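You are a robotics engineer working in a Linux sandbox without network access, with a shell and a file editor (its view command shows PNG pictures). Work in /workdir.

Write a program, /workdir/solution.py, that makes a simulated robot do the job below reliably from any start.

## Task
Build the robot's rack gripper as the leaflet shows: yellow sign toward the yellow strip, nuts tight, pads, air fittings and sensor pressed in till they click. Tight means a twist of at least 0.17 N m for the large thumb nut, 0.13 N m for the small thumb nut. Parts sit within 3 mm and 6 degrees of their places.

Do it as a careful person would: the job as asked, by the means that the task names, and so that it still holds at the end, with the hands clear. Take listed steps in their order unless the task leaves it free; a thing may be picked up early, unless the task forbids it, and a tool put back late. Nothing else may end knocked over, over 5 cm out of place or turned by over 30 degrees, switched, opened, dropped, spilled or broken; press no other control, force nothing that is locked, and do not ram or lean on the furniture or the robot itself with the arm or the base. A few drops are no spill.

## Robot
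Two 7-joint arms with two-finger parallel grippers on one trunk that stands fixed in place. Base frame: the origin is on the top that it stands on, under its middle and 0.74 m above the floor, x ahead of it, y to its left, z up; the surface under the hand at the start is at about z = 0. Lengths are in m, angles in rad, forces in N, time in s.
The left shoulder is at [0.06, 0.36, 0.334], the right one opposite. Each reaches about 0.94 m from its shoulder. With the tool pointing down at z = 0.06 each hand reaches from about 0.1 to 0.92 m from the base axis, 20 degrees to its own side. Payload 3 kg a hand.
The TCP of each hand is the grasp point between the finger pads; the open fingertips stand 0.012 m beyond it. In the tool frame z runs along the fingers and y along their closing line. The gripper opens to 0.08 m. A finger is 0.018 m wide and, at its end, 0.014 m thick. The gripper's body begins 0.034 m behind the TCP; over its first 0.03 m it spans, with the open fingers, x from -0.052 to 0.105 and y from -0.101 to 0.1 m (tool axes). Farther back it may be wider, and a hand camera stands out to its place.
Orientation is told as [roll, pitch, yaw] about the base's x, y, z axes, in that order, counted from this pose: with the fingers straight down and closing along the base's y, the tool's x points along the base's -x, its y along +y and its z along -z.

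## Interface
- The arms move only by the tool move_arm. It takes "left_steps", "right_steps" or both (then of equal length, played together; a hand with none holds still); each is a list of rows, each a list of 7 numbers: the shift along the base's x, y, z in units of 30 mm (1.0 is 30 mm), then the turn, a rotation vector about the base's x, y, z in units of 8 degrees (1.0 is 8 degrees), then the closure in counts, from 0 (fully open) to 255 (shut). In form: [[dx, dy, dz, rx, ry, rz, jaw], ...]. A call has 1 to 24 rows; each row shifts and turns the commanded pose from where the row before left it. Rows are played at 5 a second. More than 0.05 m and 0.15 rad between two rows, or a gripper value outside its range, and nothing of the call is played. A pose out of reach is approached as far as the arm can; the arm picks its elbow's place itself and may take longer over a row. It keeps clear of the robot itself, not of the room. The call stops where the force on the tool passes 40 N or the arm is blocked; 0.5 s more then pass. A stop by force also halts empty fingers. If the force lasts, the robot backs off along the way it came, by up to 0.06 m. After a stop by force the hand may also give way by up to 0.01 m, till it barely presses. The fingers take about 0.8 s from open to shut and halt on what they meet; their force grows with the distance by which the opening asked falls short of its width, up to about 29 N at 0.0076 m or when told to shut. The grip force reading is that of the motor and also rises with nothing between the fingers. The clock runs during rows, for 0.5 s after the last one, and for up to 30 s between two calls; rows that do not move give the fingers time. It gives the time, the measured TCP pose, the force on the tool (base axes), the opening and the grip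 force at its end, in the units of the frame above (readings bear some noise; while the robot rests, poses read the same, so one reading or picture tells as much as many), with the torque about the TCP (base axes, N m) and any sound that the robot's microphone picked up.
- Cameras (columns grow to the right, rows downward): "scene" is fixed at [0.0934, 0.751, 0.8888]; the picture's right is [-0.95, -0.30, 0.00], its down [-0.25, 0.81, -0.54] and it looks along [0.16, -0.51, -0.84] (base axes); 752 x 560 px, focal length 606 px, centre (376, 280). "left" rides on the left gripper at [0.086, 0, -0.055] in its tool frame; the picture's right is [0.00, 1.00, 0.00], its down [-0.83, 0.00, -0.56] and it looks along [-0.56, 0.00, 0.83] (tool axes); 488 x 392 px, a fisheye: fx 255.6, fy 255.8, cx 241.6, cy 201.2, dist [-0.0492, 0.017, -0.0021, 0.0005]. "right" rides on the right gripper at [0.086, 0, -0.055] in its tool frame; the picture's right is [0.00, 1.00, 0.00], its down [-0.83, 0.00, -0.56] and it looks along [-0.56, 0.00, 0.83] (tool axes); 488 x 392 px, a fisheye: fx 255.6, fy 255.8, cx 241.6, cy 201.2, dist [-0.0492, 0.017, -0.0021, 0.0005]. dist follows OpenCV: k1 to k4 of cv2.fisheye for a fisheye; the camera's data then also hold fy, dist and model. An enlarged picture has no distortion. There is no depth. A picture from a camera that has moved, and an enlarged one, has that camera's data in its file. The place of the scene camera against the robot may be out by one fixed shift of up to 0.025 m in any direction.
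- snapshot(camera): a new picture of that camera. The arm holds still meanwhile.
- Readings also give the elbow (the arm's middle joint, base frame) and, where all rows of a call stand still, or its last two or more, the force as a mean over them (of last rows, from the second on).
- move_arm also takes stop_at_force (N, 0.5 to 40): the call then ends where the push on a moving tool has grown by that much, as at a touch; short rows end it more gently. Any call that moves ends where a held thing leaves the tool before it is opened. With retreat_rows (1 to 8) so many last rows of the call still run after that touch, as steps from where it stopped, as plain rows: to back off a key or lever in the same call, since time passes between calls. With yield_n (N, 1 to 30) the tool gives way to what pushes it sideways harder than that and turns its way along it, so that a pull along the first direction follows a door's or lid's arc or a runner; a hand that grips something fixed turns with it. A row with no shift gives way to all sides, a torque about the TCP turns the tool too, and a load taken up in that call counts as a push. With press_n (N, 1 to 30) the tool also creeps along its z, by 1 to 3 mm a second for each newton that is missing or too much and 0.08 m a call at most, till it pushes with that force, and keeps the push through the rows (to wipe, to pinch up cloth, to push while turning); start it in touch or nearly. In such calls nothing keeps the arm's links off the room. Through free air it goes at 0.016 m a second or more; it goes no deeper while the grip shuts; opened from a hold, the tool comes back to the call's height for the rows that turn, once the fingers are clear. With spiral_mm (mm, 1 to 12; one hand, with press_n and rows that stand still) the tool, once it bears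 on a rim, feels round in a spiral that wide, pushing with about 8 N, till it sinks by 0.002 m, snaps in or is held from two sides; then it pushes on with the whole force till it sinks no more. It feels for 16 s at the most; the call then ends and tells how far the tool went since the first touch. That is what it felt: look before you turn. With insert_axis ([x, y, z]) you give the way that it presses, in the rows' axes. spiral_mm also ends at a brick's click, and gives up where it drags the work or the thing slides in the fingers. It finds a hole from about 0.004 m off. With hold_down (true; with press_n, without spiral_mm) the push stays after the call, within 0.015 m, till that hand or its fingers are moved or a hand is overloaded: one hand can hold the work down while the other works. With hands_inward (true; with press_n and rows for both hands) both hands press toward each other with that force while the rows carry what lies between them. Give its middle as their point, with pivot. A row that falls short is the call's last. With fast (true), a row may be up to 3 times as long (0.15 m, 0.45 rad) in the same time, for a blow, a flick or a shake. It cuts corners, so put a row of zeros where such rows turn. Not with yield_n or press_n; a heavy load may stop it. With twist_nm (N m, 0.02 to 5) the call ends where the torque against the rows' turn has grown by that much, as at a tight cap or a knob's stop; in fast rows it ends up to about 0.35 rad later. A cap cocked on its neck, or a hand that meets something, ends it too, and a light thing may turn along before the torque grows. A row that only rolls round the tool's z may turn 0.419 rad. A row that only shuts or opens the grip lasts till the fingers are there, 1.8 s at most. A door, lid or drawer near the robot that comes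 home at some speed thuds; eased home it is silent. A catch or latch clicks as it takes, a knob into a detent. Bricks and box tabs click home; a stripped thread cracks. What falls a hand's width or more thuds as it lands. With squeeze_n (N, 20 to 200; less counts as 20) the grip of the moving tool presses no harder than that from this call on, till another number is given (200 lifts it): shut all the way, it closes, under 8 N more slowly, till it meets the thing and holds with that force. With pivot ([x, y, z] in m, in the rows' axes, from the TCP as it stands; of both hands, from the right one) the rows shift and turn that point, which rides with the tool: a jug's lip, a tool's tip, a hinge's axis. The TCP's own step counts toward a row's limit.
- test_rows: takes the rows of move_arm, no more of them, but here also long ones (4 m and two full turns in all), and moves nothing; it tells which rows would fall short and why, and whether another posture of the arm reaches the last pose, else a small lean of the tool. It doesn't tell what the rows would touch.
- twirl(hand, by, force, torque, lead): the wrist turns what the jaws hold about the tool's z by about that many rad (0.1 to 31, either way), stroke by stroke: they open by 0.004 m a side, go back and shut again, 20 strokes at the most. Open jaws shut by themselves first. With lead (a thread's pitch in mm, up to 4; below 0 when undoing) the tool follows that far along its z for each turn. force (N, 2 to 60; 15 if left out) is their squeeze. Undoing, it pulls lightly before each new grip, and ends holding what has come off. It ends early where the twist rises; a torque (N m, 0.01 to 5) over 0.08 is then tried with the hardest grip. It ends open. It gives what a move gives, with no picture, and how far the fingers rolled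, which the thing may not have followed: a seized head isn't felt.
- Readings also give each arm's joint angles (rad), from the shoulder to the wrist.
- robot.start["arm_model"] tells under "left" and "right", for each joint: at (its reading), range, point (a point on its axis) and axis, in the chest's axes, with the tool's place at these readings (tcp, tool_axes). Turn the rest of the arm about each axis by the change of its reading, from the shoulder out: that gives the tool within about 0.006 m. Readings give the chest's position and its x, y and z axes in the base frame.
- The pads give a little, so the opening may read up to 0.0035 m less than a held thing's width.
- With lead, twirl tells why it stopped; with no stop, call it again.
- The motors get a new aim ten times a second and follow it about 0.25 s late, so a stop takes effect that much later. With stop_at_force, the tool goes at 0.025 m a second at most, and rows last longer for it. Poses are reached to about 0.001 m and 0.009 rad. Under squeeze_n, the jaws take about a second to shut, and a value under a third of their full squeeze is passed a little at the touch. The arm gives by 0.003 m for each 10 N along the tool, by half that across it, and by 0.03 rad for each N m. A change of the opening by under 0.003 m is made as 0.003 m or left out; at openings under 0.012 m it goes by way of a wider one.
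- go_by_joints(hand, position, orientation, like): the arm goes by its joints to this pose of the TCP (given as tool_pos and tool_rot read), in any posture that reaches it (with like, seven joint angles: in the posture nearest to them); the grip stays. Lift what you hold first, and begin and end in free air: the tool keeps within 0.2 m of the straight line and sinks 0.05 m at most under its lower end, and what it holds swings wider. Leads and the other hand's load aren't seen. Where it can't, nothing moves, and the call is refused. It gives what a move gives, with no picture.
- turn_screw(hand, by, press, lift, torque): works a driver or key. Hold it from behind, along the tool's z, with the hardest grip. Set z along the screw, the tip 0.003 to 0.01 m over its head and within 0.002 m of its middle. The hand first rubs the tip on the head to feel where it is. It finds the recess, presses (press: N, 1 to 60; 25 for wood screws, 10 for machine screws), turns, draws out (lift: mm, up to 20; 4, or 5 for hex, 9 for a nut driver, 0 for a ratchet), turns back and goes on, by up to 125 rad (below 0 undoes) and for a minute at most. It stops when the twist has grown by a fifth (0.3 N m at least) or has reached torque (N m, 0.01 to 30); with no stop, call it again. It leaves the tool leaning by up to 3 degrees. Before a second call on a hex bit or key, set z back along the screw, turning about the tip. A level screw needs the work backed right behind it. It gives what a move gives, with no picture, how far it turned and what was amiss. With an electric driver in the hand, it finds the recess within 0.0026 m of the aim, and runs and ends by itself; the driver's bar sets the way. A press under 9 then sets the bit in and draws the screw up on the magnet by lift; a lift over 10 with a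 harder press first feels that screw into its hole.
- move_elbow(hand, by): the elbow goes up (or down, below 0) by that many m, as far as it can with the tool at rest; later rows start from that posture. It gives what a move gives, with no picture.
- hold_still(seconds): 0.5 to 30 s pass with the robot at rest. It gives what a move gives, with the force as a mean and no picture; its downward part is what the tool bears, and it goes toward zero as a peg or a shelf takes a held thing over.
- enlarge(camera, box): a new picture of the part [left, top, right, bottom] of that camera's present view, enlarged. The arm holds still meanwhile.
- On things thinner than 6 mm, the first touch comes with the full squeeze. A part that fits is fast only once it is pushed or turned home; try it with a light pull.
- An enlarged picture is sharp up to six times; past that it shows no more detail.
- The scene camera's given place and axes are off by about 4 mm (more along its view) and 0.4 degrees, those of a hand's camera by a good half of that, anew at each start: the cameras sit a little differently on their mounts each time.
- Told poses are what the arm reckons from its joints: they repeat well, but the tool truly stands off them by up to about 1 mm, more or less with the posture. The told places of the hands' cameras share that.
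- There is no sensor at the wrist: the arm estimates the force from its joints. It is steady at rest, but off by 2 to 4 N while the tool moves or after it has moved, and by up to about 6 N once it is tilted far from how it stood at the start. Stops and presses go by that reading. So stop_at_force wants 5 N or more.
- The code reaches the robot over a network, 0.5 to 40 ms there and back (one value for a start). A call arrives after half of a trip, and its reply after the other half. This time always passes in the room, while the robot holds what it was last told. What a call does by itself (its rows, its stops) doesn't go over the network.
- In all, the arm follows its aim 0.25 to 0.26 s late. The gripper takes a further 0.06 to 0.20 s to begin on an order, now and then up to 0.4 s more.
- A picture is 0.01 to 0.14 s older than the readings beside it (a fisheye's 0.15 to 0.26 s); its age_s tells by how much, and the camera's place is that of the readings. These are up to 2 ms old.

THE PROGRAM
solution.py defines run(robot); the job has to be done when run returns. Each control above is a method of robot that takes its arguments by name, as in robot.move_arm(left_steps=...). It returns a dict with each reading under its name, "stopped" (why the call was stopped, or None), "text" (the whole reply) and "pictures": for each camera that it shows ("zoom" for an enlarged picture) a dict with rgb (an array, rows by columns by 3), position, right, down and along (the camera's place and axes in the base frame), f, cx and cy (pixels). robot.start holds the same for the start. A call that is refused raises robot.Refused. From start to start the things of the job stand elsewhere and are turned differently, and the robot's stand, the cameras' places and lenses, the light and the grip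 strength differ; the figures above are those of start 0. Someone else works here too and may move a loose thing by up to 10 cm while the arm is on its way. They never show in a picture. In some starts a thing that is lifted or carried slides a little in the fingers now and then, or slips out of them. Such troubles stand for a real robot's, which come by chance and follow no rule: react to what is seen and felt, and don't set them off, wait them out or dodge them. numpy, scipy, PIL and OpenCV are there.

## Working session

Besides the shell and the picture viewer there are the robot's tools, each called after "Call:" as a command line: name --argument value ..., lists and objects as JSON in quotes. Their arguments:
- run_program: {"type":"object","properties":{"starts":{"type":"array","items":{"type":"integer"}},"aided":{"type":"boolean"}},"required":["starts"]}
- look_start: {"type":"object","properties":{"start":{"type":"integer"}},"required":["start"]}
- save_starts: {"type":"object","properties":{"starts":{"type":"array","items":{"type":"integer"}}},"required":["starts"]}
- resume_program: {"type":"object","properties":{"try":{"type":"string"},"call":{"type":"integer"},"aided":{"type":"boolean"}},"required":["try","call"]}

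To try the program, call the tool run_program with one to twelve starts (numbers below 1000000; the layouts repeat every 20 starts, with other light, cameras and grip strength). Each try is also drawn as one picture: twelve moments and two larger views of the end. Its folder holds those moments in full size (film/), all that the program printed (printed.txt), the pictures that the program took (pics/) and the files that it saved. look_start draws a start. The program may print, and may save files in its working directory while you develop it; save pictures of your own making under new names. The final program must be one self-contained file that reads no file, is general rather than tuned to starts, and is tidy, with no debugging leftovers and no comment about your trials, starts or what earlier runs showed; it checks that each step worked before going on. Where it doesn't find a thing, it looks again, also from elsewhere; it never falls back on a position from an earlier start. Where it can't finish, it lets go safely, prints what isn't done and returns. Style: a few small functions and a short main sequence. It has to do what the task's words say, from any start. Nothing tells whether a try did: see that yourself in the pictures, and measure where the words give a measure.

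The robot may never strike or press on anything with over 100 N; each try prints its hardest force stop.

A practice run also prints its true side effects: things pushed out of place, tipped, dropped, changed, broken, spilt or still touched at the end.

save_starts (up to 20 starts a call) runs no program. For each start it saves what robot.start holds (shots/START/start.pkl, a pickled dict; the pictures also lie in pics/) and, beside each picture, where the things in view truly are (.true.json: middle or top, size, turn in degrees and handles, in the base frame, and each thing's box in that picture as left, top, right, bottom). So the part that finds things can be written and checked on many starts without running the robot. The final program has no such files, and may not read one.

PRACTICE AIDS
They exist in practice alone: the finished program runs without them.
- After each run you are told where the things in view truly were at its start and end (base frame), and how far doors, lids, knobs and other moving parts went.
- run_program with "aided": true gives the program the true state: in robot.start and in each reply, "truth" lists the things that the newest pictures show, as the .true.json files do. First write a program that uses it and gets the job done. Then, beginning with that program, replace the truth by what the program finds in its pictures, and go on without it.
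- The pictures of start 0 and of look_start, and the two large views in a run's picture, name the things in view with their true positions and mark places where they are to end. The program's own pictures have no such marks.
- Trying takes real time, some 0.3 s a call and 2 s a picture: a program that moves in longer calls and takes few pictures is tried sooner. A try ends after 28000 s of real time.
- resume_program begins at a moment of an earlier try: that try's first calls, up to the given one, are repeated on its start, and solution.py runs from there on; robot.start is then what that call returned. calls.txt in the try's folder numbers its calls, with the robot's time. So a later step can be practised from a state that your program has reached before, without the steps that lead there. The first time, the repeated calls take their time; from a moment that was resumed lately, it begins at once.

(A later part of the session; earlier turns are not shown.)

```bash
cd /workdir; cat src/c_parts.py src/d_kin.py
```

```text
# ---------------------------------------------------------------- the things of the job

SOCKETS = {"green": (-46, 47), "red": (46, 47), "orange": (46, -47)}
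SIDES = (-1, 1)


def stud(radius, low, high, at):
    return "metal", lathe([(radius, low), (radius, high - 0.9), (radius - 0.9, high)], at, 16)


def nut_shape(colour, boss, head, height, bore):
    crown = lathe([(head - 1, 5), (head, 6), (head, height - 1), (head - 1, height)])
    return Shape([(colour, lathe([(boss, 0), (boss, 5)])), (colour, crown)],
                 [(1, circle(bore, height)), (1, circle(head - 1, height)), (-1, circle(bore, 0))])


def fitting_shape(colour):
    return Shape([("brass", lathe([(2.2, 0), (3, 1.5), (3, 9)], sides=24)), ("metal", lathe([(6.5, 9), (6.5, 17)])),
                  (colour, lathe([(6.2, 17), (6.2, 29)])), (colour, lathe([(6.9, 29), (6.9, 35)]))],
                 [(1, circle(2.2, 35))])


PLATE = Shape(
    [("grey", block((-88, 88), (-94, 88), (0, 8.1), 1.5)), ("metal", lathe([(80, 8.1), (80, 23.3), (79, 24.3)], sides=64))]
    + [(colour, lathe([(8.5, 24.3), (8.5, 34.3)], at)) for colour, at in SOCKETS.items()]
    + [stud(3, 24.3, 51, (58 * side, 0)) for side in SIDES] + [("yellow", block((-75.3, 75.3), (-92.3, -83.2), (7, 8.4)))],
    [(1, oblong((-24, 24), (-73, -59), 24.3))] + [(1, circle(3.3, 34.3, at)) for at in SOCKETS.values()], 2)
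ADAPTER = Shape([("blue", block((-72.9, 72.9), (-24.9, 24.9), (0, 7.8)))],
                [(1, circle(3.7, 7.8, (58 * side, 0))) for side in SIDES], 1.5)
BODY = Shape(
    [("grey", block((-22, 22), (-50, 50), (0, 34), 2)), ("metal", block((-69.8, 69.8), (-19.7, 19.7), (0, 5.8)))]
    + [("metal", block((-10.7, 10.7), sorted((11.3 * side, 48.6 * side)), (34, 39.7))) for side in SIDES]
    + [stud(2.5, 39.7, 59, (0, 20 * side)) for side in SIDES] + [stud(2, 39.7, 46, (0, 35 * side)) for side in SIDES]
    + [("yellow", block((12.5, 19.5), (-43, -13), (33, 34.3)))],
    [(1, circle(3.8, 5.8, (58 * side, 0))) for side in SIDES], 1.5)
FINGER = Shape(
    [("metal", block((-10, 10), (-23, 17), (0, 8))),
     ("metal", np.vstack([block((-10, 10), (17, 23), (0, 43.5)), oblong((-9.7, 9.7), (18.1, 21.9), 47)]))],
    [(side, circle(radius, 4 + 4 * side, (0, y))) for radius, y in ((3.1, -15), (2.5, 0)) for side in SIDES])
LARGE_NUT = nut_shape("black", 7.2, 12.2, 18, 3.25)
SMALL_NUT = nut_shape("brass", 6.5, 9.6, 16, 2.7)
PAD = Shape([("red", block((-13.3, 13.3), (-6.25, 6.25), (0, 19.9)))], [(-1, oblong((-10.4, 10.4), (-3.3, 3.3), 0))])
RED_FITTING, GREEN_FITTING = fitting_shape("red"), fitting_shape("green")
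SENSOR = Shape([("metal", lathe([(2.2, 0), (3, 1.5), (3, 9)], sides=24)), ("metal", lathe([(6, 9), (6, 39)])),
                ("orange", lathe([(6.4, 39), (6.4, 53.5), (4.9, 55)]))])
PARTS_BOARD = Shape(
    [("grey", block((-109.6, 109.6), (-114.6, 114.6), (0, 11))), ("grey", block((-85, 85), (80, 104), (11, 24)))],
    [(1, oblong((-100, -20), (-112, -102.6), 11))] + [(1, circle(3.2, 24, (x, 92))) for x in (-60, 0)], 3, 10)
JAW = Shape([("black", block((-9.5, 9.5), (-0.5, 15), (-6, 12.5))), ("white", block((-11, 11), (6, 22), (-15, -4))),
             ("white", block((-11, 11), (10, 28), (-36, -14)))], spacing=2)
PALM = Shape([("white", block((-21, 21), (-104, 104), (-75, -34)))], spacing=10)
LEAFLET = Shape([("white", np.vstack([oblong((-210, 210), (-94.5, 96), 0), oblong((-210, 210), (-96.5, 96), 4),
                                      oblong((-210, 210), (55, 59), 265)]))], spacing=5)
BODY_BOARD = Shape([("grey", block((-99.6, 99.6), (-114.6, 114.6), (0, 11)))]
                   + [("grey", block((40 * side - 5, 40 * side + 5), (41, 99), (11, 18))) for side in SIDES],
                   [(1, oblong((-90, -9.5), (-112, -102.6), 11))], 3, 10)


def round_clamps(width, low, high):
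    return [(turn(Z * angle) @ X, width, (0, 0, low), (0, 0, high)) for angle in np.arange(12) * 15 * DEG]


def upside_down(height):
    return pose(Z * height * MM, turn(X * np.pi))


def grips_of(axis, width, low, high, drawback=0):
    """Tool poses that close along an axis on a patch of the part; each with the width and how poor its hold is."""
    patch = grid(*[np.linspace(a, b, min(9, int(b - a) + 1)) for a, b in zip(low, high)]) * MM
    middle, first = patch.mean(0), np.cross(axis, Z) if abs(axis[2]) < 0.5 else X
    frame = np.array([first, axis, np.cross(first, axis)]).T
    offsets = np.stack(np.meshgrid([-8, -4, 0, 4, 8], 0, [1, 3.5, 5.5, 7, 8.5, 10, 12, 14, 16, 18]), -1).reshape(-1, 3) * MM
    grips = pose(middle, turn(np.arange(72)[:, None] * 5 * DEG * axis) @ frame)[:, None] @ pose(-offsets)
    grips = grips.reshape(-1, 4, 4)
    local = carry(inverse(grips), patch)
    depth = np.minimum(9 * MM - abs(local[..., 0]), 8.5 * MM - abs(local[..., 2] - 3.5 * MM))
    share = np.clip(depth / (3 * MM) + 0.3, 0, 1).mean(1)
    share, off_middle = share / share.max(), np.tile(norm(offsets - 3.5 * MM * Z), 72)
    grips, flaw = grips[share > 0.25], (drawback + 3 * (1 - share) ** 2 + off_middle / (30 * MM))[share > 0.25]
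    return np.concatenate([grips, grips @ flat(0, 0, 0, np.pi)]), np.full(2 * len(grips), width * MM), np.tile(flaw, 2)


class Kind:
    """A sort of thing. twins: how many turns about its z leave it the same; rests: its axes that may point up;
    double: a change of pose after which it looks nearly the same."""

    def __init__(self, name, shape, count=1, twins=1, clamps=(), rests=(), double=None):
        self.name, self.shape, self.count, self.clamps, self.rests = name, shape, count, clamps, rests
        self.doubles = [np.eye(4)] + ([] if double is None else [double])
        self.small, self.step = shape.radius < 40 * MM, np.clip(shape.radius / 12.5, 2 * MM, 11 * MM)
        self.floor = not clamps
        self.plug = 9 * MM if shape in (SENSOR, RED_FITTING, GREEN_FITTING) else 0
        self.bulk = shape.cloud[shape.cloud[:, 2] > self.plug - 0.1 * MM]
        self.twins = pose(rotation=turn(np.arange(twins)[:, None] * 2 * np.pi / twins * Z))

    def resting(self, up):
        """The pose with this axis upward, the middle over the origin and the lowest corner level with it."""
        at = pose(rotation=aligning(up, Z))
        return shifted(at, -np.append(carry(at, self.shape.middle)[:2], carry(at, self.bulk)[:, 2].min()))

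    @cached_property
    def stances(self):
        """The ways in which it may lie: small things anyhow, large ones upright."""
        ups = [turn(Z * about) @ turn(X * -slope) @ Z for slope in np.arange(13 if self.small else 1) * 15 * DEG
               for about in np.arange(0, 360 / len(self.twins), 90 / max(round(6 * np.sin(slope)), 0.25)) * DEG]
        yaws = pose(rotation=turn(np.arange(0, 360, 12 if self.small else 5)[:, None] * DEG * Z))
        return np.concatenate([yaws @ self.resting(up) for up in ups])

    @cached_property
    def grips(self):
        return [np.concatenate(column) for column in zip(*[grips_of(*clamp) for clamp in self.clamps])]


ROUND = 24
FITTING_CLAMPS = round_clamps(12.6, 17, 29) + [(Z, 35, (-2, -2, 17.5), (2, 2, 17.5))]
BODY_CLAMPS = ([(X, 44, (0, y - 9, 16), (0, y + 9, 32), abs(y) / 40) for y in (-36, -18, 0, 18, 36)]
               + [(Y, 37.3, (-9, y, 34.5), (9, y, 39.5), 1) for y in (-30, 30)])
KINDS = {kind.name: kind for kind in (
    Kind("tool plate", PLATE),
    Kind("gripper leaflet", LEAFLET),
    Kind("finger parts board", PARTS_BOARD),
    Kind("gripper body board", BODY_BOARD),
    Kind("adapter plate", ADAPTER, 1, 2, [(Y, 49.8, (-9, 0, 0), (9, 0, 7.8))], [Z]),
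    Kind("gripper body", BODY, 1, 1, BODY_CLAMPS, [Z], flat(0, 0, 0, np.pi)),
    Kind("red air fitting", RED_FITTING, 1, ROUND, FITTING_CLAMPS, [Y]),
    Kind("green air fitting", GREEN_FITTING, 1, ROUND, FITTING_CLAMPS, [Y]),
    Kind("rack sensor", SENSOR, 1, ROUND, round_clamps(12.8, 39, 53) + round_clamps(12, 20, 36), [Y]),
    Kind("large thumb nut", LARGE_NUT, 2, ROUND, round_clamps(24.4, 7, 17) + [(Z, 18, (-5, -5, 9), (5, 5, 9))], [Z, Y],
         upside_down(23)),
    Kind("small thumb nut", SMALL_NUT, 2, ROUND, round_clamps(19.2, 7, 15) + [(Z, 16, (-5, -5, 8), (5, 5, 8))], [Z, Y],
         upside_down(21)),
    Kind("gripper finger", FINGER, 2, 1, [(Y, 6, (-9, 20, 24), (9, 20, 42)), (X, 20, (0, 17, 22), (0, 23, 42)),
                                          (X, 20, (0, -4, 0), (0, 20, 8)), (Z, 8, (-9, -20, 4), (9, -4, 4))], [Z, X, -X, -Y],
         pose((0, 23 * MM, 23 * MM), turn(unit(Z - Y) * np.pi))),
    Kind("finger pad", PAD, 2, 2, [(X, 26.6, (0, -5, 3), (0, 5, 19)), (Y, 12.5, (-9, 0, 3), (9, 0, 19)),
                                   (Z, 19.9, (-9, -5, 10), (9, 5, 10))], [Z, Y], upside_down(19.9)))}


class Thing:
    def __init__(self, kind, at):
        self.kind, self.shape, self.at, self.fitted = kind, kind.shape, at, False

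    @property
    def middle(self):
        return carry(self.at, self.shape.middle)

# ---------------------------------------------------------------- arm kinematics

DOWN = np.diag([-1.0, 1.0, -1.0])


def angle_about(axis, start, end):
    return np.arctan2(dot(np.cross(start, end), axis), dot(start, end) - dot(start, axis) * dot(end, axis))


def two_angles(first, second, start, end, branch):
    """Angles about two crossing axes, the second applied first, that take one vector to another (nan if none do)."""
    cosine, across = first @ second, np.cross(first, second)
    a = (cosine * dot(start, second) - dot(end, first)) / (cosine ** 2 - 1)
    b = (cosine * dot(end, first) - dot(start, second)) / (cosine ** 2 - 1)
    rest = (dot(start, start) - a * a - b * b - 2 * a * b * cosine) / (across @ across)
    c = branch * np.sqrt(np.where(rest > 0, rest, np.nan))
    middle = a[..., None] * first + b[..., None] * second + c[..., None] * across
    return angle_about(first, middle, end), angle_about(second, start, middle)


class Kinematics:
    """All the postures in which one arm reaches a pose, and how comfortable they are."""

    def __init__(self, model, chest):
        self.rest, self.range = np.array(model["at"]), np.array(model["range"])
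        self.points, self.axes = np.array(model["point"]) + chest, unit(np.array(model["axis"]))
        self.tool = pose(np.array(model["tcp"]) + chest, np.array(model["tool_axes"]).T)
        self.shoulder = self.points[0]

    def joint(self, index, angle):
        skew, angle = np.cross(np.eye(3), self.axes[index]), np.asarray(angle)[..., None, None]
        rotation = np.eye(3) + np.sin(angle) * skew + (1 - np.cos(angle)) * (skew @ skew)
        return pose(self.points[index] - rotation @ self.points[index], rotation)

    def skeleton(self, joints):
        """Upper arm end, elbow, wrist and tool pose at these joint angles."""
        at, marks = np.eye(4), []
        for index in range(7):
            at = at @ self.joint(index, joints[..., index] - self.rest[index])
            if index in (2, 3, 4):
                marks.append(at[..., :3, :3] @ self.points[index] + at[..., :3, 3])
        return (*marks, at @ self.tool)

    def postures(self, goal):
        last = np.linspace(*self.range[6], 80) - self.rest[6]
        chain = goal @ inverse(self.tool) @ self.joint(6, -last)
        wrist, axis = self.points[4], self.axes[3]
        seen = carry(inverse(chain), [self.shoulder])[:, 0] - wrist
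        fore, upper = wrist - self.points[3], self.shoulder - self.points[3]
        cosine = (fore @ fore + upper @ upper - dot(seen, seen)) / (2 * norm(fore) * norm(upper))
        straight = angle_about(axis, fore, upper)
        bend = straight - np.sign(straight) * np.arccos(np.where(abs(cosine) < 1, cosine, np.nan))
        elbow = self.joint(3, bend)
        wanted = carry(inverse(elbow), [self.shoulder])[:, 0] - wrist
        found = []
        for flip in (1, -1):
            fifth, sixth = two_angles(self.axes[4], self.axes[5], seen, wanted, flip)
            rest = (chain @ inverse(elbow @ self.joint(4, fifth) @ self.joint(5, sixth)))[:, :3, :3]
            for over in (1, -1):
                first, second = two_angles(self.axes[0], self.axes[1], self.axes[2], rest @ self.axes[2], over)
                left = inverse(self.joint(0, first) @ self.joint(1, second))[:, :3, :3] @ rest
                third = angle_about(self.axes[2], self.axes[1], left @ self.axes[1])
                found.append(np.stack([first, second, third, bend, fifth, sixth, last], -1))
        middle = self.range.mean(1)
        joints = wrap(np.concatenate(found) + self.rest - middle) + middle
        return joints[self.slack(joints) > 0]

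    def slack(self, joints):
        return np.minimum(joints - self.range[:, 0], self.range[:, 1] - joints).min(-1)

    def strain(self, goal):
        """How near the easiest posture for a pose comes to the joints' ends, the table, and the robot's own parts."""
        joints = self.postures(goal)
        joints = joints[(self.slack(joints) > 0.06) & (abs(joints[:, 4]) < 2)]
        if not len(joints):
            return np.inf
        _, elbow, wrist, _ = self.skeleton(joints)
        hand = carry(goal, [(0, 0, -0.2), (0, 0.1, -0.1), (0, -0.1, -0.1), (0.1, 0, -0.07)])
        limb = np.concatenate([np.linspace(elbow, wrist, 6), np.tile(hand[0], (1, len(joints), 1))])[..., :2]
        lacks = (4 * (0.52 - elbow[:, 2]), 20 * (0.12 - wrist[:, 2]), 20 * (0.15 - norm(limb).min(0)),
                 30 * (0.26 - norm(limb - self.shoulder[:2] * (1, -1)).min(0)),
                 20 * (0.2 - norm((hand - self.shoulder)[:, :2]).min()), 2 * (abs(joints[:, 4]) - 1) * (joints[:, 3] > 2.6))
        bends = 12 * np.maximum(0.35 - self.slack(joints), 0) ** 2 + 0.1 * joints[:, 2] ** 2 + 0.12 * joints[:, 4] ** 2
        return (bends + sum(np.maximum(lack, 0) for lack in lacks)).min()
```

```bash
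cd /workdir; cat src/e_vision.py src/f_arm.py
```

```text
# ---------------------------------------------------------------- pictures

BORDER = 200
CAMERA_SLANT = 34.2 * DEG
CAMERA = pose((0.0855, 0, -0.0545), turn(Y * -CAMERA_SLANT) @ turn(Z * 90 * DEG))


class View:
    """An enlarged picture, the poses of its camera and tool, and the things known to stand in the way."""

    def __init__(self, picture, mount, gap):
        self.image = cv2.GaussianBlur(picture["rgb"].astype(np.float32), (0, 0), 0.7)
        self.focal, self.centre = picture["f"], np.array([picture["cx"], picture["cy"]])
        self.size = np.array(self.image.shape[1::-1])
        axes = Rotation.from_matrix(np.array([picture[axis] for axis in ("right", "down", "along")]).T).as_matrix()
        self.tool = pose(picture["position"], axes) @ inverse(CAMERA)
        self.camera, self.clue_maps = self.tool @ mount, {}
        jaws = [self.tool @ flat(0, side * gap / 2, 0, (1 - side) * 90 * DEG) for side in SIDES]
        self.screens = [(PALM, self.tool, MM)] + [(JAW, at, 0.5 * MM) for at in jaws]

    @property
    def eye(self):
        return self.camera[:3, 3]

    def project(self, points):
        local = (points - self.eye) @ self.camera[:3, :3]
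        depth = np.maximum(local[..., 2:], 1e-3)
        return self.centre + self.focal * local[..., :2] / depth, depth

    def rays(self, pixels):
        plane = (pixels - self.centre) / self.focal
        return np.concatenate([plane, np.ones_like(plane[..., :1])], -1) @ self.camera[:3, :3].T

    def on_level(self, pixels, z):
        rays = self.rays(pixels)
        return self.eye + rays * (z - self.eye[2]) / np.minimum(rays[..., 2:], -1e-3)

    def pixel_size(self, point):
        return float(self.project(point)[1][0]) / self.focal

    def frames(self, points, border=3):
        pixels = self.project(points)[0]
        return ((pixels > border) & (pixels < self.size - 1 - border)).all(-1)

    def sees(self, points):
        clear = self.frames(points)
        for shape, at, margin in self.screens:
            back = inverse(at)
            middle, rays = carry(at, shape.middle) - self.eye, unit(points - self.eye)
            near = clear & (norm(np.cross(rays, middle)) < shape.radius + 2 * MM)
            if near.any():
                clear[near] = ~shape.hides(carry(back, points[near]), carry(back, self.eye), margin)
        return clear

    def colours(self, pixels):
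        pixels = pixels.astype(np.float32)
        return cv2.remap(self.image, pixels[..., 0], pixels[..., 1], cv2.INTER_LINEAR, borderMode=cv2.BORDER_REPLICATE)

    @cached_property
    def tints(self):
        """How much each pixel is of each tint, from 0 to 1."""
        hue, saturation, value = cv2.split(cv2.cvtColor(self.image, cv2.COLOR_RGB2HSV))
        vivid = np.clip((saturation - 0.28) / 0.12, 0, 1) * np.clip((value - 12) / 12, 0, 1)
        maps = [vivid * np.clip(2.5 - 2 * abs((hue - middle + 180) % 360 - 180) / width, 0, 1) for middle, width in HUES.values()]
        return np.array(maps + [(1 - vivid) * np.clip(4.5 - 7 * value / np.percentile(value, 75), 0, 1)])

    @cached_property
    def edges(self):
        """The strength of the edge at each pixel, from 0 to 1, and the heading of its normal."""
        slopes = sum(factor * cv2.Sobel(self.image, -1, *order) for factor, order in ((1, (1, 0)), (1j, (0, 1)))) / 4
        contrast = norm(slopes) / (self.image.mean(-1) + 40)
        return contrast ** 2 / (contrast ** 2 + 0.12 ** 2), np.angle((slopes ** 2).sum(-1)) / 2

    def clues(self, slack):
        """Maps that speak for (up to 100) or against (-100) each tint and an edge of each heading, within slack pixels."""
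        if slack not in self.clue_maps:
            strength, angle = self.edges
            disc = cv2.getStructuringElement(cv2.MORPH_ELLIPSE, (2 * slack + 1,) * 2)
            maps = [cv2.dilate(strength * (np.cos(2 * angle - way * np.pi / 4) > 0.75), disc) for way in range(8)]
            maps = np.array([cv2.GaussianBlur(layer, (0, 0), 0.6 * slack) for layer in (*self.tints, *maps)])
            self.clue_maps[slack] = np.pad((200 * maps - 100).astype(np.int8), ((0, 0), (BORDER,) * 2, (BORDER,) * 2))
        return self.clue_maps[slack]

    def find_edges(self, points, tangents, reach):
        """Looks across each projected edge point: pixel normals, offsets of the edges found, and their strength."""
        pixels = self.project(points)[0]
        along = self.project(points + 1e-4 * tangents)[0] - pixels
        along = unit(along)
        normals = along[:, ::-1] * (1, -1)
        steps = np.arange(-int(reach) - 3, int(reach) + 4)
        lines = pixels[:, None] + steps[:, None] * normals[:, None]
        profile = sum(self.colours(lines + shift * along[:, None]) for shift in (-2, 0, 2)) / 3
        slope = norm(profile[:, 2:] - profile[:, :-2])
        contrast = slope[:, 1:-1] / (profile[:, 2:-2].mean(-1) + 40)
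        peak = (slope[:, 1:-1] >= slope[:, 2:]) & (slope[:, 1:-1] >= slope[:, :-2])
        strength = peak * contrast ** 2 / (contrast ** 2 + 0.09 ** 2)
        best = (strength * np.exp(-0.7 * (steps[2:-2] / reach) ** 2)).argmax(1)
        rows = np.arange(len(best))
        before, top, after = (slope[rows, best + k] for k in range(3))
        offset = steps[best + 2] + np.clip((after - before) / np.maximum(2 * (2 * top - before - after), 1e-6), -1, 1)
        return normals, offset, strength[rows, best]


def visible_edges(shape, at, view):
    if not view.frames(carry(at, shape.edge[::5])).any():
        return np.zeros((0, 3)), np.zeros((0, 3)), np.zeros(0)
    drawn = shape.edges_from(carry(inverse(at), view.eye))
    drawn = drawn[view.sees(carry(at, shape.edge[drawn]))]
    points, tangents = carry(at, shape.edge[drawn]), shape.tangent[drawn] @ at[:3, :3].T
    return points, tangents, shape.length[drawn] * norm(np.cross(tangents, unit(points - view.eye)))


def edge_equations(shape, at, view, reach, pivot):
    """Weighted equations for the small shift and turn about the pivot that lay the shape's edges on the picture's."""
    points, tangents, lengths = visible_edges(shape, at, view)
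    if not len(points):
        return np.zeros((0, 6)), np.zeros(0)
    pixel = view.pixel_size(carry(at, shape.middle))
    reach = np.clip(reach / pixel, 1.5, 40)
    normals, offset, strength = view.find_edges(points, tangents, reach)
    pixels, depth = view.project(points)
    slant = -dot(normals, pixels - view.centre)[:, None] / view.focal
    pull = (np.hstack([normals, slant]) * view.focal / depth) @ view.camera[:3, :3].T
    weight = np.sqrt(strength * lengths / (8 * MM) / (1 + (2.5 * offset / reach) ** 2) ** 2)
    weight = weight / np.hypot(0.4, 0.1 * MM / pixel)
    return np.hstack([pull, np.cross(points - pivot, pull)]) * weight[:, None], offset * weight


def nudged(at, step, pivot):
    rotation = turn(step[3:])
    return pose(pivot + step[:3] - rotation @ pivot, rotation) @ at


def fit(shape, at, views, reach=3 * MM, doubt=None, rounds=9):
    """Refines a pose. doubt: how far it may be off, along and about the base's axes, or that as an information matrix."""
    doubt = np.array((0.02,) * 3 + (0.5,) * 3 if doubt is None else doubt)
    prior, start = np.diag(doubt ** -2.0) if doubt.ndim == 1 else doubt, at
    for reach in np.geomspace(reach, 0.35 * MM, rounds):
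        pivot = carry(at, shape.middle)
        rows, values = map(np.concatenate, zip(*[edge_equations(shape, at, view, reach, pivot) for view in views]))
        back = np.concatenate([carry(start, shape.middle) - pivot, turn_between(at, start)])
        at = nudged(at, np.linalg.solve(rows.T @ rows + prior, rows.T @ values + prior @ back), pivot)
    return at


def evidence(shape, at, view):
    """How much of a shape's edges and colours is in sight, and how much of that the picture bears out."""
    points, tangents, lengths = visible_edges(shape, at, view)
    if not len(points):
        return np.zeros(2)
    reach = max(1.5, 0.6 * MM / view.pixel_size(carry(at, shape.middle)))
    _, offset, strength = view.find_edges(points, tangents, reach)
    eye = carry(inverse(at), view.eye)
    skin = shape.tinted_from(eye)
    skin = skin[view.sees(carry(at, shape.skin[skin]))]
    columns, rows = np.round(view.project(carry(at, shape.skin[skin]))[0]).astype(int).T
    weights = np.concatenate([lengths, 0.4 * shape.patch * dot(shape.normal[skin], unit(eye - shape.skin[skin]))])
    found = np.concatenate([strength * np.exp(-0.7 * (offset / reach) ** 2), view.tints[shape.tint[skin], rows, columns]])
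    return np.array([weights.sum(), weights @ found])


def share_borne_out(shape, at, view):
    seen, found = evidence(shape, at, view)
    return found / max(seen, 1e-6)


def rough_scores(kind, stances, places, view):
    """How well the picture agrees with a thing in each stance (rows) at each of some near places (columns)."""
    middle = places.mean(0)
    directions = np.round(7 * unit(view.eye - middle) @ stances[:, :3, :3]).astype(int)
    directions, which = np.unique(directions, axis=0, return_inverse=True)
    sketches = np.array([kind.shape.sketch(tuple(direction)) for direction in directions])[which.ravel()]
    points = carry(stances, sketches[..., :3]) + middle
    pixels = view.project(points)[0]
    along = view.project(points + 1e-4 * sketches[..., 3:6] @ np.swapaxes(stances[:, :3, :3], 1, 2))[0] - pixels
    layer = np.where(sketches[..., 6] < 0, len(TINTS) + np.round(heading(along) * 8 / np.pi + 4) % 8, sketches[..., 6])
    clues = view.clues(int(max(1, round(0.6 * kind.step / view.pixel_size(middle)))))
    strides, lift = (1, clues.shape[2]), Z * kind.shape.middle[2] * 0.7
    firsts = (layer * clues[0].size + (np.round(pixels).clip(-BORDER, view.size + BORDER) + BORDER) @ strides).astype(np.int32)
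    shifts = (np.round(view.project(places + lift)[0] - view.project(middle + lift)[0]) @ strides).astype(np.int32)
    total = np.zeros((len(stances), len(places)), np.int16)
    for first in firsts.T:
        total += clues.take(first[:, None] + shifts, mode="clip")
    return total * sketches[:, :1, 7] / 100


def best_of(values, count):
    return np.argsort(-values, kind="stable")[:count]


def apart(kind, one, other):
    """How far a thing's points lie between two poses, at most."""
    probes = kind.shape.middle + 0.6 * kind.shape.radius * np.array([X / 2, Y / 2, Z, -Z] if kind.small else [X, -X, Y])
    return norm(carry(one @ kind.twins, probes) - carry(other, probes)).max(-1).min()


def guesses(kind, views, places, count):
    """The likeliest unlike poses of a thing whose foot is at one of the places."""
    cells = np.floor(places[:, :2] / (14 * kind.step)) @ (1, 1000)
    found, chosen = [], []
    for cell in np.unique(cells):
        stances, near = kind.stances, places[cells == cell]
        scores = rough_scores(kind, stances, near, views[0])
        stances, near = stances[best_of(scores.max(1), 400)], near[best_of(scores.max(0), 150)]
        scores = sum(rough_scores(kind, stances, near, view) for view in views)
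        found += [(scores[row].max(), shifted(stances[row], near[scores[row].argmax()])) for row in best_of(scores.max(1), 60)]
    for _, at in sorted(found, key=lambda guess: -guess[0]):
        if len(chosen) < count and all(apart(kind, at, other) > 2.2 * kind.step for other in chosen):
            chosen.append(at)
    return chosen


# ---------------------------------------------------------------- one arm and its camera

FRAME = np.array([488, 392])
OPEN = 80 * MM


def lean(yaw, tilt=0.0):
    """The tool's rotation with its camera at the heading yaw + 180 degrees; a tilt above 0 lifts the camera."""
    return turn(Z * yaw) @ turn(Y * tilt) @ DOWN


def aimed(point, yaw, tilt, distance):
    """The tool pose from which the camera looks straight at a point."""
    rotation = lean(yaw, tilt)
    return pose(point - rotation @ (CAMERA[:3, 3] + distance * CAMERA[:3, 2]), rotation)


def yaw_and_tilt(tool):
    """A tool's rotation as a tilt (a level rotation vector) followed by a yaw."""
    rotation = tool[:3, :3] @ DOWN
    tilt = aligning(Z, rotation[:, 2])
    yaw = heading((tilt.T @ rotation)[:, 0])
    return yaw, turn(-Z * yaw) @ Rotation.from_matrix(tilt).as_rotvec()


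def between(start, end, step=45 * MM):
    """Poses along the straight way between two, without the first."""
    shift, spin = end[:3, 3] - start[:3, 3], turn_between(start, end)
    count = int(max(1, np.ceil(norm(shift) / step), np.ceil(norm(spin) / 0.14)))
    shares = np.arange(1, count + 1)[:, None] / count
    return list(pose(start[:3, 3] + shares * shift, turn(shares * spin) @ start[:3, :3]))


class Arm:
    def __init__(self, robot, hand, readings):
        self.robot, self.hand, self.readings = robot, hand, readings
        self.kinematics = Kinematics(readings["arm_model"][hand], np.array(readings["chest position"]))
        self.lens = robot.start["pictures"][hand]
        self.side = 1 if hand == "left" else -1
        self.jaw, self.mount, self.strains, self.misses = 0, CAMERA, {}, []
        self.held = self.hold = None

    def read(self, name):
        return self.readings[f"{self.hand}_{name}"]

    @property
    def tool(self):
        return pose(self.read("tool_pos"), Rotation.from_euler("xyz", self.read("tool_rot")).as_matrix() @ DOWN)

    @property
    def gap(self):
        return self.read("finger_gap")

    @property
    def joints(self):
        return np.array(self.read("joint angles"))

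    def call(self, control, **arguments):
        try:
            reply = getattr(self.robot, control)(**arguments)
        except self.robot.Refused as refusal:
            raise Trouble(f"{control} was refused: {refusal}") from None
        self.readings.update(reply)
        return reply

    def strain(self, goal):
        """How hard a pose is to reach (inf: too hard); poses like those that the robot has ruled out count as harder."""
        key = np.round(goal[:3] * (12, 12, 12, 60)).astype(int).tobytes()
        if key not in self.strains:
            likeness = [np.exp(-np.sum(((miss - goal) * (2, 2, 2, 15)) ** 2)) for miss in self.misses]
            self.strains[key] = self.kinematics.strain(goal) + 3 * sum(likeness)
        return self.strains[key]

    def reaches(self, goal):
        if any(self.can_follow(self.arc(goal, 0.16, other_way)) for other_way in (False, True)):
            return True
        self.misses.append(goal)
        self.strains.clear()
        return False

    def can_follow(self, path):
        return "every row is in reach" in self.call("test_rows", **{f"{self.hand}_steps": self.rows(path)})["text"]

    def rows(self, path):
        path = np.array([self.tool] + list(path))
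        steps = np.hstack([np.diff(path[:, :3, 3], axis=0) / (30 * MM), turn_between(path[:-1], path[1:]) / (8 * DEG)])
        return [[*map(float, step), self.jaw] for step in steps]

    def play(self, rows, **options):
        for first in range(0, len(rows), 24):
            reply = self.call("move_arm", **{f"{self.hand}_steps": rows[first:first + 24]}, **options)
            if reply["stopped"]:
                break
        return reply

    def move(self, *goals, step=45 * MM, **options):
        path = [at for leg in zip((self.tool, *goals), goals) for at in between(*leg, step)]
        return self.play(self.rows(path + path[-1:] * 3), **options)

    def stay(self, count=1, **options):
        return self.play([[0, 0, 0, 0, 0, 0, self.jaw]] * count, **options)

    def settle(self, goal, point=(0, 0, 0), tolerance=0.3 * MM, tries=8):
        """Corrects the pose till a point that rides with the tool is at its goal."""
        for _ in range(tries):
            if norm(carry(self.tool, point) - carry(goal, point)) < tolerance and norm(turn_between(self.tool, goal)) < 0.012:
                break
            self.move(goal)

    def grip(self, gap, **options):
        self.jaw = int(np.clip(round(255 * (1 - gap / OPEN)), 0, 255))
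        return self.stay(**options)

    def unwind(self):
        """Goes up and then by the joints to an easy posture."""
        self.move(shifted(self.tool, Z * max(0, 0.36 - self.tool[2, 3])))
        yaw = float(heading(self.tool[:3, 3] - self.kinematics.shoulder)) / 2
        position = self.kinematics.shoulder + turn(Z * yaw) @ (0.45, 0, 0.08)
        self.call("go_by_joints", hand=self.hand, position=position.tolist(), orientation=[0, 0, yaw],
                  like=[-self.side * yaw, *self.kinematics.rest[1:].tolist()])

    def arc(self, goal, height, other_way=False):
        """Poses up to a height, round the arm's base and down to a goal; the wrist unwinds, unless told the other way."""
        ends = []
        for at in (self.tool, goal):
            offset, (yaw, tilt) = at[:3, 3] - self.kinematics.shoulder, yaw_and_tilt(at)
            bearing, middle = heading(offset), heading(offset) - self.side * 45 * DEG
            ends.append([bearing, norm(offset[:2]), max(at[2, 3], height), middle + wrap(yaw - middle), *tilt])
        ends = np.array(ends)
        ends[1, 3] -= other_way * np.copysign(2 * np.pi, ends[1, 3] - ends[0, 3])
        count = int(np.clip(np.ceil(max(abs(ends[1] - ends[0]) / (0.25, 0.15, 0.15, 0.5, 0.5, 0.5, 1))), 1, 14))
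        path = [pose((*(self.kinematics.shoulder + turn(Z * bearing) @ X * radius)[:2], z), turn(Z * yaw) @ turn(tilt) @ DOWN)
                for bearing, radius, z, yaw, *tilt in np.linspace(*ends, count + 1)]
        return path[int(height <= self.tool[2, 3]):] + [goal] * int(height > goal[2, 3])

    def outline(self):
        """Points on the hand and on what it holds, in the tool's frame."""
        load = [carry(self.hold, self.held.shape.cloud[::4])] if self.held else []
        return np.concatenate([HAND_POINTS[::2], jaw_points(self.gap)[::3], *load])

    def picture(self, point, span):
        """An enlarged view, about span wide, of the place round a point."""
        local = carry(inverse(self.tool @ CAMERA), point)
        angle = np.arccos(unit(local)[2])
        bent = angle * np.polyval([*self.lens["dist"][::-1], 1], angle ** 2)
        half = np.clip(self.lens["f"] * np.arctan(span / 2 / norm(local)), 41, 195)
        middle = np.array([self.lens["cx"], self.lens["cy"]]) + self.lens["f"] * bent * unit(local[:2])
        middle = np.clip(middle, half + 0.5, FRAME - half - 0.5)
        box = np.concatenate([middle - half, middle + half]).tolist()
        return View(self.call("enlarge", camera=self.hand, box=box)["pictures"]["zoom"], self.mount, self.gap)

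    def calibrate(self, views, plate):
        """Finds how the camera truly sits on the hand, from views of the plate; gives the plate's pose."""
        for reach in (10, 5, 2.5, 1.5):
            pivot, slip = carry(plate, PLATE.middle), self.mount @ inverse(CAMERA)
            information = np.diag(np.array([0.05, 0.05, MM, 0.003, 0.003, 0.3] + [3 * MM] * 3 + [0.008] * 3) ** -2.0)
            pull = -information @ np.concatenate([Z * plate[2, 3], np.cross(Z, plate[:3, 2]), slip[:3, 3], turn_between(np.eye(4), slip)])
            for view in views:
                seen = fit(PLATE, plate, [view], reach * MM, (5 * MM,) * 3 + (0.02,) * 3)
                rows = edge_equations(PLATE, seen, view, 0.5 * MM, pivot)[0]
                spread = np.linalg.inv(rows.T @ rows + np.eye(6)) + np.diag([0.2 * MM] * 3 + [0.001] * 3) ** 2
                spread /= max(share_borne_out(PLATE, seen, view) - 0.5, 0.01) ** 2 * 8
                axes = view.tool[:3, :3]
                link = np.block([[np.eye(6), -np.block([[axes, np.cross(axes.T, pivot - view.tool[:3, 3]).T], [0 * axes, axes]])]])
                information += link.T @ np.linalg.solve(spread, link)
                pull += link.T @ np.linalg.solve(spread, np.append(carry(seen, PLATE.middle) - pivot, turn_between(plate, seen)))
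            step = np.linalg.solve(information, pull)
            self.mount, plate = pose(step[6:9], turn(step[9:])) @ self.mount, nudged(plate, step[:6], pivot)
            for view in views:
                view.camera = view.tool @ self.mount
        return plate
```

```bash
cd /workdir; cat src/g_room.py src/h_bench.py src/j_plan.py
```

```text
# ---------------------------------------------------------------- room to move

CORNER, CELLS = np.array([-0.1, -0.9]), np.array([1000, 1800])


def shell(xs, ys, zs, spacing):
    """Points all over the faces of a box."""
    limits = np.array([xs, ys, zs], float)
    points = grid(*[np.linspace(low, high, int(np.ceil((high - low) / spacing)) + 1) for low, high in limits])
    return points[(points[:, :, None] == limits).any((1, 2))] * MM


JAW_POINTS = np.concatenate([shell((-9, 9), (0, 14.5), (-5, 12), 2.5), shell((-11, 11), (8, 21), (-14, -5), 3),
                             shell((-11, 11), (11, 27), (-34, -14), 3.5)])
HAND_POINTS = np.concatenate(
    [shell((-21, 21), (-104, 104), (-75, -34), 7), shell((-32, 32), (-104, 104), (-150, -75), 14),
     shell((-53, -28), (-17, 17), (-81, -44), 6), shell((70, 93), (-17, 17), (-90, -48), 7),
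     shell((93, 107), (-17, 17), (-80, -54), 7), shell((20, 75), (-17, 17), (-100, -65), 10),
     lathe([(55, z) for z in range(-150, -300, -15)], sides=20) * MM])


def jaw_points(gap):
    points = JAW_POINTS + Y * gap / 2
    return np.concatenate([points, points * (1, -1, 1)])


@lru_cache(maxsize=400)
def stamps(shape, at):
    """The height of each solid of a shape, as patches of the millimetre grid."""
    at, patches = np.frombuffer(at).reshape(4, 4), []
    for corners, planes in zip(shape.solids, shape.planes):
        cells = (carry(at, corners)[:, :2] - CORNER) / MM
        low, high = np.clip([np.floor(cells.min(0)), np.ceil(cells.max(0)) + 1], 0, CELLS).astype(int)
        points = grid(*map(np.arange, low, high)) * MM + CORNER
        top, bottom = np.full(len(points), np.inf), np.full(len(points), -np.inf)
        for normal, offset in zip(planes[:, :3] @ at[:3, :3].T, planes[:, 3]):
            level = (normal @ at[:3, 3] - offset - points @ normal[:2]) / (normal[2] if abs(normal[2]) > 1e-6 else 1e-6)
            top, bottom = (top, np.maximum(bottom, level)) if normal[2] < -1e-6 else (np.minimum(top, level), bottom)
        patches.append((tuple(map(slice, low, high)), np.where(top > bottom, top, 0).reshape(high - low)))
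    return patches


class Relief:
    """How high some things stand on the table. From a pose that is clear of it, the way straight up is clear too."""

    def __init__(self, things):
        self.widened = {0: np.zeros(CELLS, np.float32)}
        for thing in things:
            for window, heights in stamps(thing.shape, thing.at.tobytes()):
                self.widened[0][window] = np.maximum(self.widened[0][window], heights)

    def height(self, points, margin=0):
        """The greatest height within margin (mm) of each point."""
        if margin not in self.widened:
            form = cv2.MORPH_ELLIPSE if 1 < margin < 7 else cv2.MORPH_RECT
            self.widened[margin] = cv2.dilate(self.widened[0], cv2.getStructuringElement(form, (2 * margin + 1,) * 2))
        cells = np.clip(((points[..., :2] - CORNER) / MM + 0.5).astype(int), 0, CELLS - 1)
        return self.widened[margin][cells[..., 0], cells[..., 1]]

    def room(self, points, margin=0):
        return (points[..., 2] - self.height(points, margin)).min(-1)

    def admits(self, tool, gap, margin=1):
        return (self.room(carry(tool, jaw_points(gap)), margin) > 0.6 * MM
                and self.room(carry(tool, HAND_POINTS), margin + 3) > (1 + margin) * MM)


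# ---------------------------------------------------------------- both arms among the things

FRAME_POSTS = [Thing(Kind("robot", Shape([("white", lathe([(radius, 0), (radius, 420)], at))], spacing=10)), np.eye(4))
               for radius, at in ((38, (0, 0)), (80, (60, 360)), (80, (60, -360)))]


class Bench:
    def __init__(self, robot):
        readings = dict(robot.start)
        self.arms = [Arm(robot, hand, readings) for hand in HANDS]
        self.things, self.plate, self.busy, self.reliefs = [], None, None, {}

    def loose(self, kind):
        return [thing for thing in self.things if thing.kind is kind and not thing.fitted]

    def forget(self, things):
        self.things = [thing for thing in self.things if thing not in things]

    def shift_work(self, change):
        """Takes note that the plate, with all that is fitted to it, has moved."""
        for thing in self.things:
            thing.at = change @ thing.at if thing.fitted else thing.at

    def relief(self, *without):
        things = [thing for thing in self.things + FRAME_POSTS if thing not in (*without, *(arm.held for arm in self.arms))]
        key = b"".join(thing.at.tobytes() for thing in things)
        self.reliefs[key] = self.reliefs.pop(key, None) or Relief(things)
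        self.reliefs = dict(list(self.reliefs.items())[-4:])
        return self.reliefs[key]

    def park(self, arm):
        self.travel(arm, pose((0.25, 0.68 * arm.side, 0.42), lean(45 * DEG * arm.side)), 0.3)

    def use(self, arm):
        """Takes the other arm out of this one's way."""
        other = self.arms[arm is self.arms[0]]
        if self.busy is not arm:
            self.park(other)
        self.busy = arm

    def is_clear(self, arm, path):
        """Whether the hand and its load keep off everything on the way, the straight ways up and down aside."""
        path = [at for leg in zip([arm.tool] + path, path) if norm((leg[1] - leg[0])[:2]).max() > 1e-6
                for at in [leg[0]] + between(*leg, 12 * MM)]
        return not path or self.relief().room(carry(np.array(path), arm.outline()), 7).min() > 7 * MM

    def route(self, arm, goal, lowest, then):
        for other_way in (False, True):
            paths = (arm.arc(goal, height, other_way) for height in np.arange(lowest, 0.45, 0.02))
            path = next((path for path in paths if self.is_clear(arm, path)), None)
            if path and arm.can_follow([*path, *then]):
                return path
        return None

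    def travel(self, arm, goal, lowest=0.0, then=()):
        """Goes to a pose in free air, as low as is safe, in a posture that also reaches the poses that are to follow."""
        path = self.route(arm, goal, lowest, then)
        if path is None:
            arm.unwind()
            path = self.route(arm, goal, lowest, then)
        if path is None:
            arm.reaches(goal)
            raise Trouble(f"the {arm.hand} arm finds no way to its goal")
        if arm.move(*path)["stopped"]:
            raise Trouble(f"the {arm.hand} arm was stopped on its way: {arm.readings['stopped']}")

    def outlooks(self, arm, point, distance):
        """Tool poses for a view of a point from above, and for slanting views from all round it."""
        def usable(poses):
            return [at for at in poses if arm.strain(at) < 1.1 and self.relief().room(carry(at, arm.outline()), 7) > 15 * MM]

        yaws = heading(point - arm.kinematics.shoulder) - arm.side * 45 * DEG + np.arange(-160, 161, 20) * DEG
        above = sorted(usable(aimed(point, yaw, CAMERA_SLANT, distance) for yaw in yaws), key=arm.strain)
        ring = [at for yaw in yaws for at in usable(aimed(point, yaw, tilt, distance) for tilt in (0, 0.2))[:1]]
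        return above[:1], ring

    def look_round(self, point, span, distance, arms=None):
        """A view from above and three slanting ones, by the arm that gets round the point best."""
        options = {arm: self.outlooks(arm, point, distance) for arm in arms or self.arms}
        arm = max(options, key=lambda arm: 8 * len(options[arm][0]) + min(len(options[arm][1]), 13) + 2.5 * (arm is self.busy))
        above, ring = options[arm]
        sides = np.unique((np.array([0.1, 0.5, 0.9]) * len(ring)).astype(int)) if ring else []
        self.use(arm)
        views = []
        for at in above + [ring[side] for side in sides]:
            path = self.route(arm, at, 0, ())
            if path and not arm.move(*path)["stopped"]:
                views.append(arm.picture(point, span))
        if len(views) < 2:
            arm.unwind()
            raise Trouble(f"the {arm.hand} hand gets no good look at {point.round(2)}")
        return views


# ---------------------------------------------------------------- choosing a grip

HAND_CORNERS = HAND_POINTS[ConvexHull(HAND_POINTS).vertices][::2]
Move = namedtuple("Move", "cost thing arm grip width opening goal")


def tilt_of(tools):
    return np.arccos(np.clip(-tools[..., 2, 2], -1, 1))


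def roughly_clear(relief, tools, widths):
    tips = grid((-9 * MM, 9 * MM), SIDES, [12 * MM]) * (1 + Y * (np.reshape(widths, (-1, 1, 1)) / 2 + 8 * MM - 1))
    return (relief.room(carry(tools, tips), 1) > 0.6 * MM) & (relief.room(carry(tools, HAND_CORNERS), 4) > 2 * MM)


@lru_cache(maxsize=None)
def fouls(kind, index):
    """Whether a grip touches its part with more than the pads."""
    grip, width = kind.grips[0][index], kind.grips[1][index]
    for points, gap in ((jaw_points(width + 1.6 * MM), 0), (HAND_POINTS, 3 * MM)):
        points = carry(grip, points)
        points = points[norm(points - kind.shape.middle) < kind.shape.radius + gap]
        if len(points) and kind.shape.distance(points).min() < gap:
            return True
    return False


def tightness(relief, tool, width):
    """What it costs to have the open hand at a pose (inf: no room), and how far it may be open there."""
    for cost, spare, margin in ((0, 16, 4), (0.2, 10, 4), (0.5, 10, 1), (0.7, 16, 1), (1.0, 6, 1)):
        opening = max(width + spare * MM, 13 * MM)
        if relief.admits(tool, opening, margin):
            return cost, opening
    return np.inf, None


def candidates(bench, thing, stances, steepest):
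    """Grips that may do, the most promising first: the cost so far, the grip's number and its goals."""
    grips, widths, flaws = thing.kind.grips
    picks = thing.at @ grips
    usable = np.nonzero((tilt_of(picks) < 62 * DEG) & (abs(picks[:, 2, 1]) < 0.6))[0]
    usable = usable[roughly_clear(bench.relief(), picks[usable], widths[usable] + 2 * MM)]
    costs = flaws[usable] + tilt_of(picks[usable]) ** 2 + 3 * abs(picks[usable, 2, 1])
    found = []
    for extra, goals in stances:
        places = goals[0] @ grips[usable]
        fine = (tilt_of(places) < steepest) & (abs(places[:, 2, 1]) < 0.2)
        fine[fine] = carry(places[fine], HAND_CORNERS)[..., 2].min(-1) > 2 * MM
        found += [(cost, index, goals) for cost, index in zip((costs + extra + tilt_of(places) ** 2)[fine], usable[fine])]
    return sorted(found, key=lambda option: option[0])


def plan_move(bench, thing, stances, steepest=62 * DEG, wanted=lambda move: True):
    """The easiest way to take a thing to a goal, or None. stances: a cost and goals that differ by yaw and shift only."""
    here, rest, best = bench.relief(), bench.relief(thing), []
    for cost, index, goals in candidates(bench, thing, stances, steepest)[:6000]:
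        limit = best[3].cost if len(best) > 3 else np.inf
        if cost > limit:
            break
        grip, width = thing.kind.grips[0][index], thing.kind.grips[1][index]
        pick, places = thing.at @ grip, goals @ grip
        arms = [(arm.strain(pick) + 0.3 * (arm is not bench.busy), arm) for arm in bench.arms]
        if cost + min(strain for strain, _ in arms) >= limit or not rest.admits(pick, width):
            continue
        cramp, opening = tightness(here, pick, width)
        if cost + cramp >= limit or fouls(thing.kind, index):
            continue
        ways = [(cost + cramp + strain + arm.strain(places[number]), arm, number)
                for number in np.nonzero(roughly_clear(rest, places, width))[0]
                for strain, arm in arms if cost + cramp + strain < limit]
        moves = [Move(total + tightness(rest, places[number], width)[0], thing, arm, grip, width, opening, goals[number])
                 for total, arm, number in sorted(ways, key=lambda way: way[0])[:12] if total < limit]
        best = sorted(best + [move for move in moves if move.cost < limit], key=lambda move: move.cost)[:12]
    return next((move for move in best if wanted(move)), None)
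```

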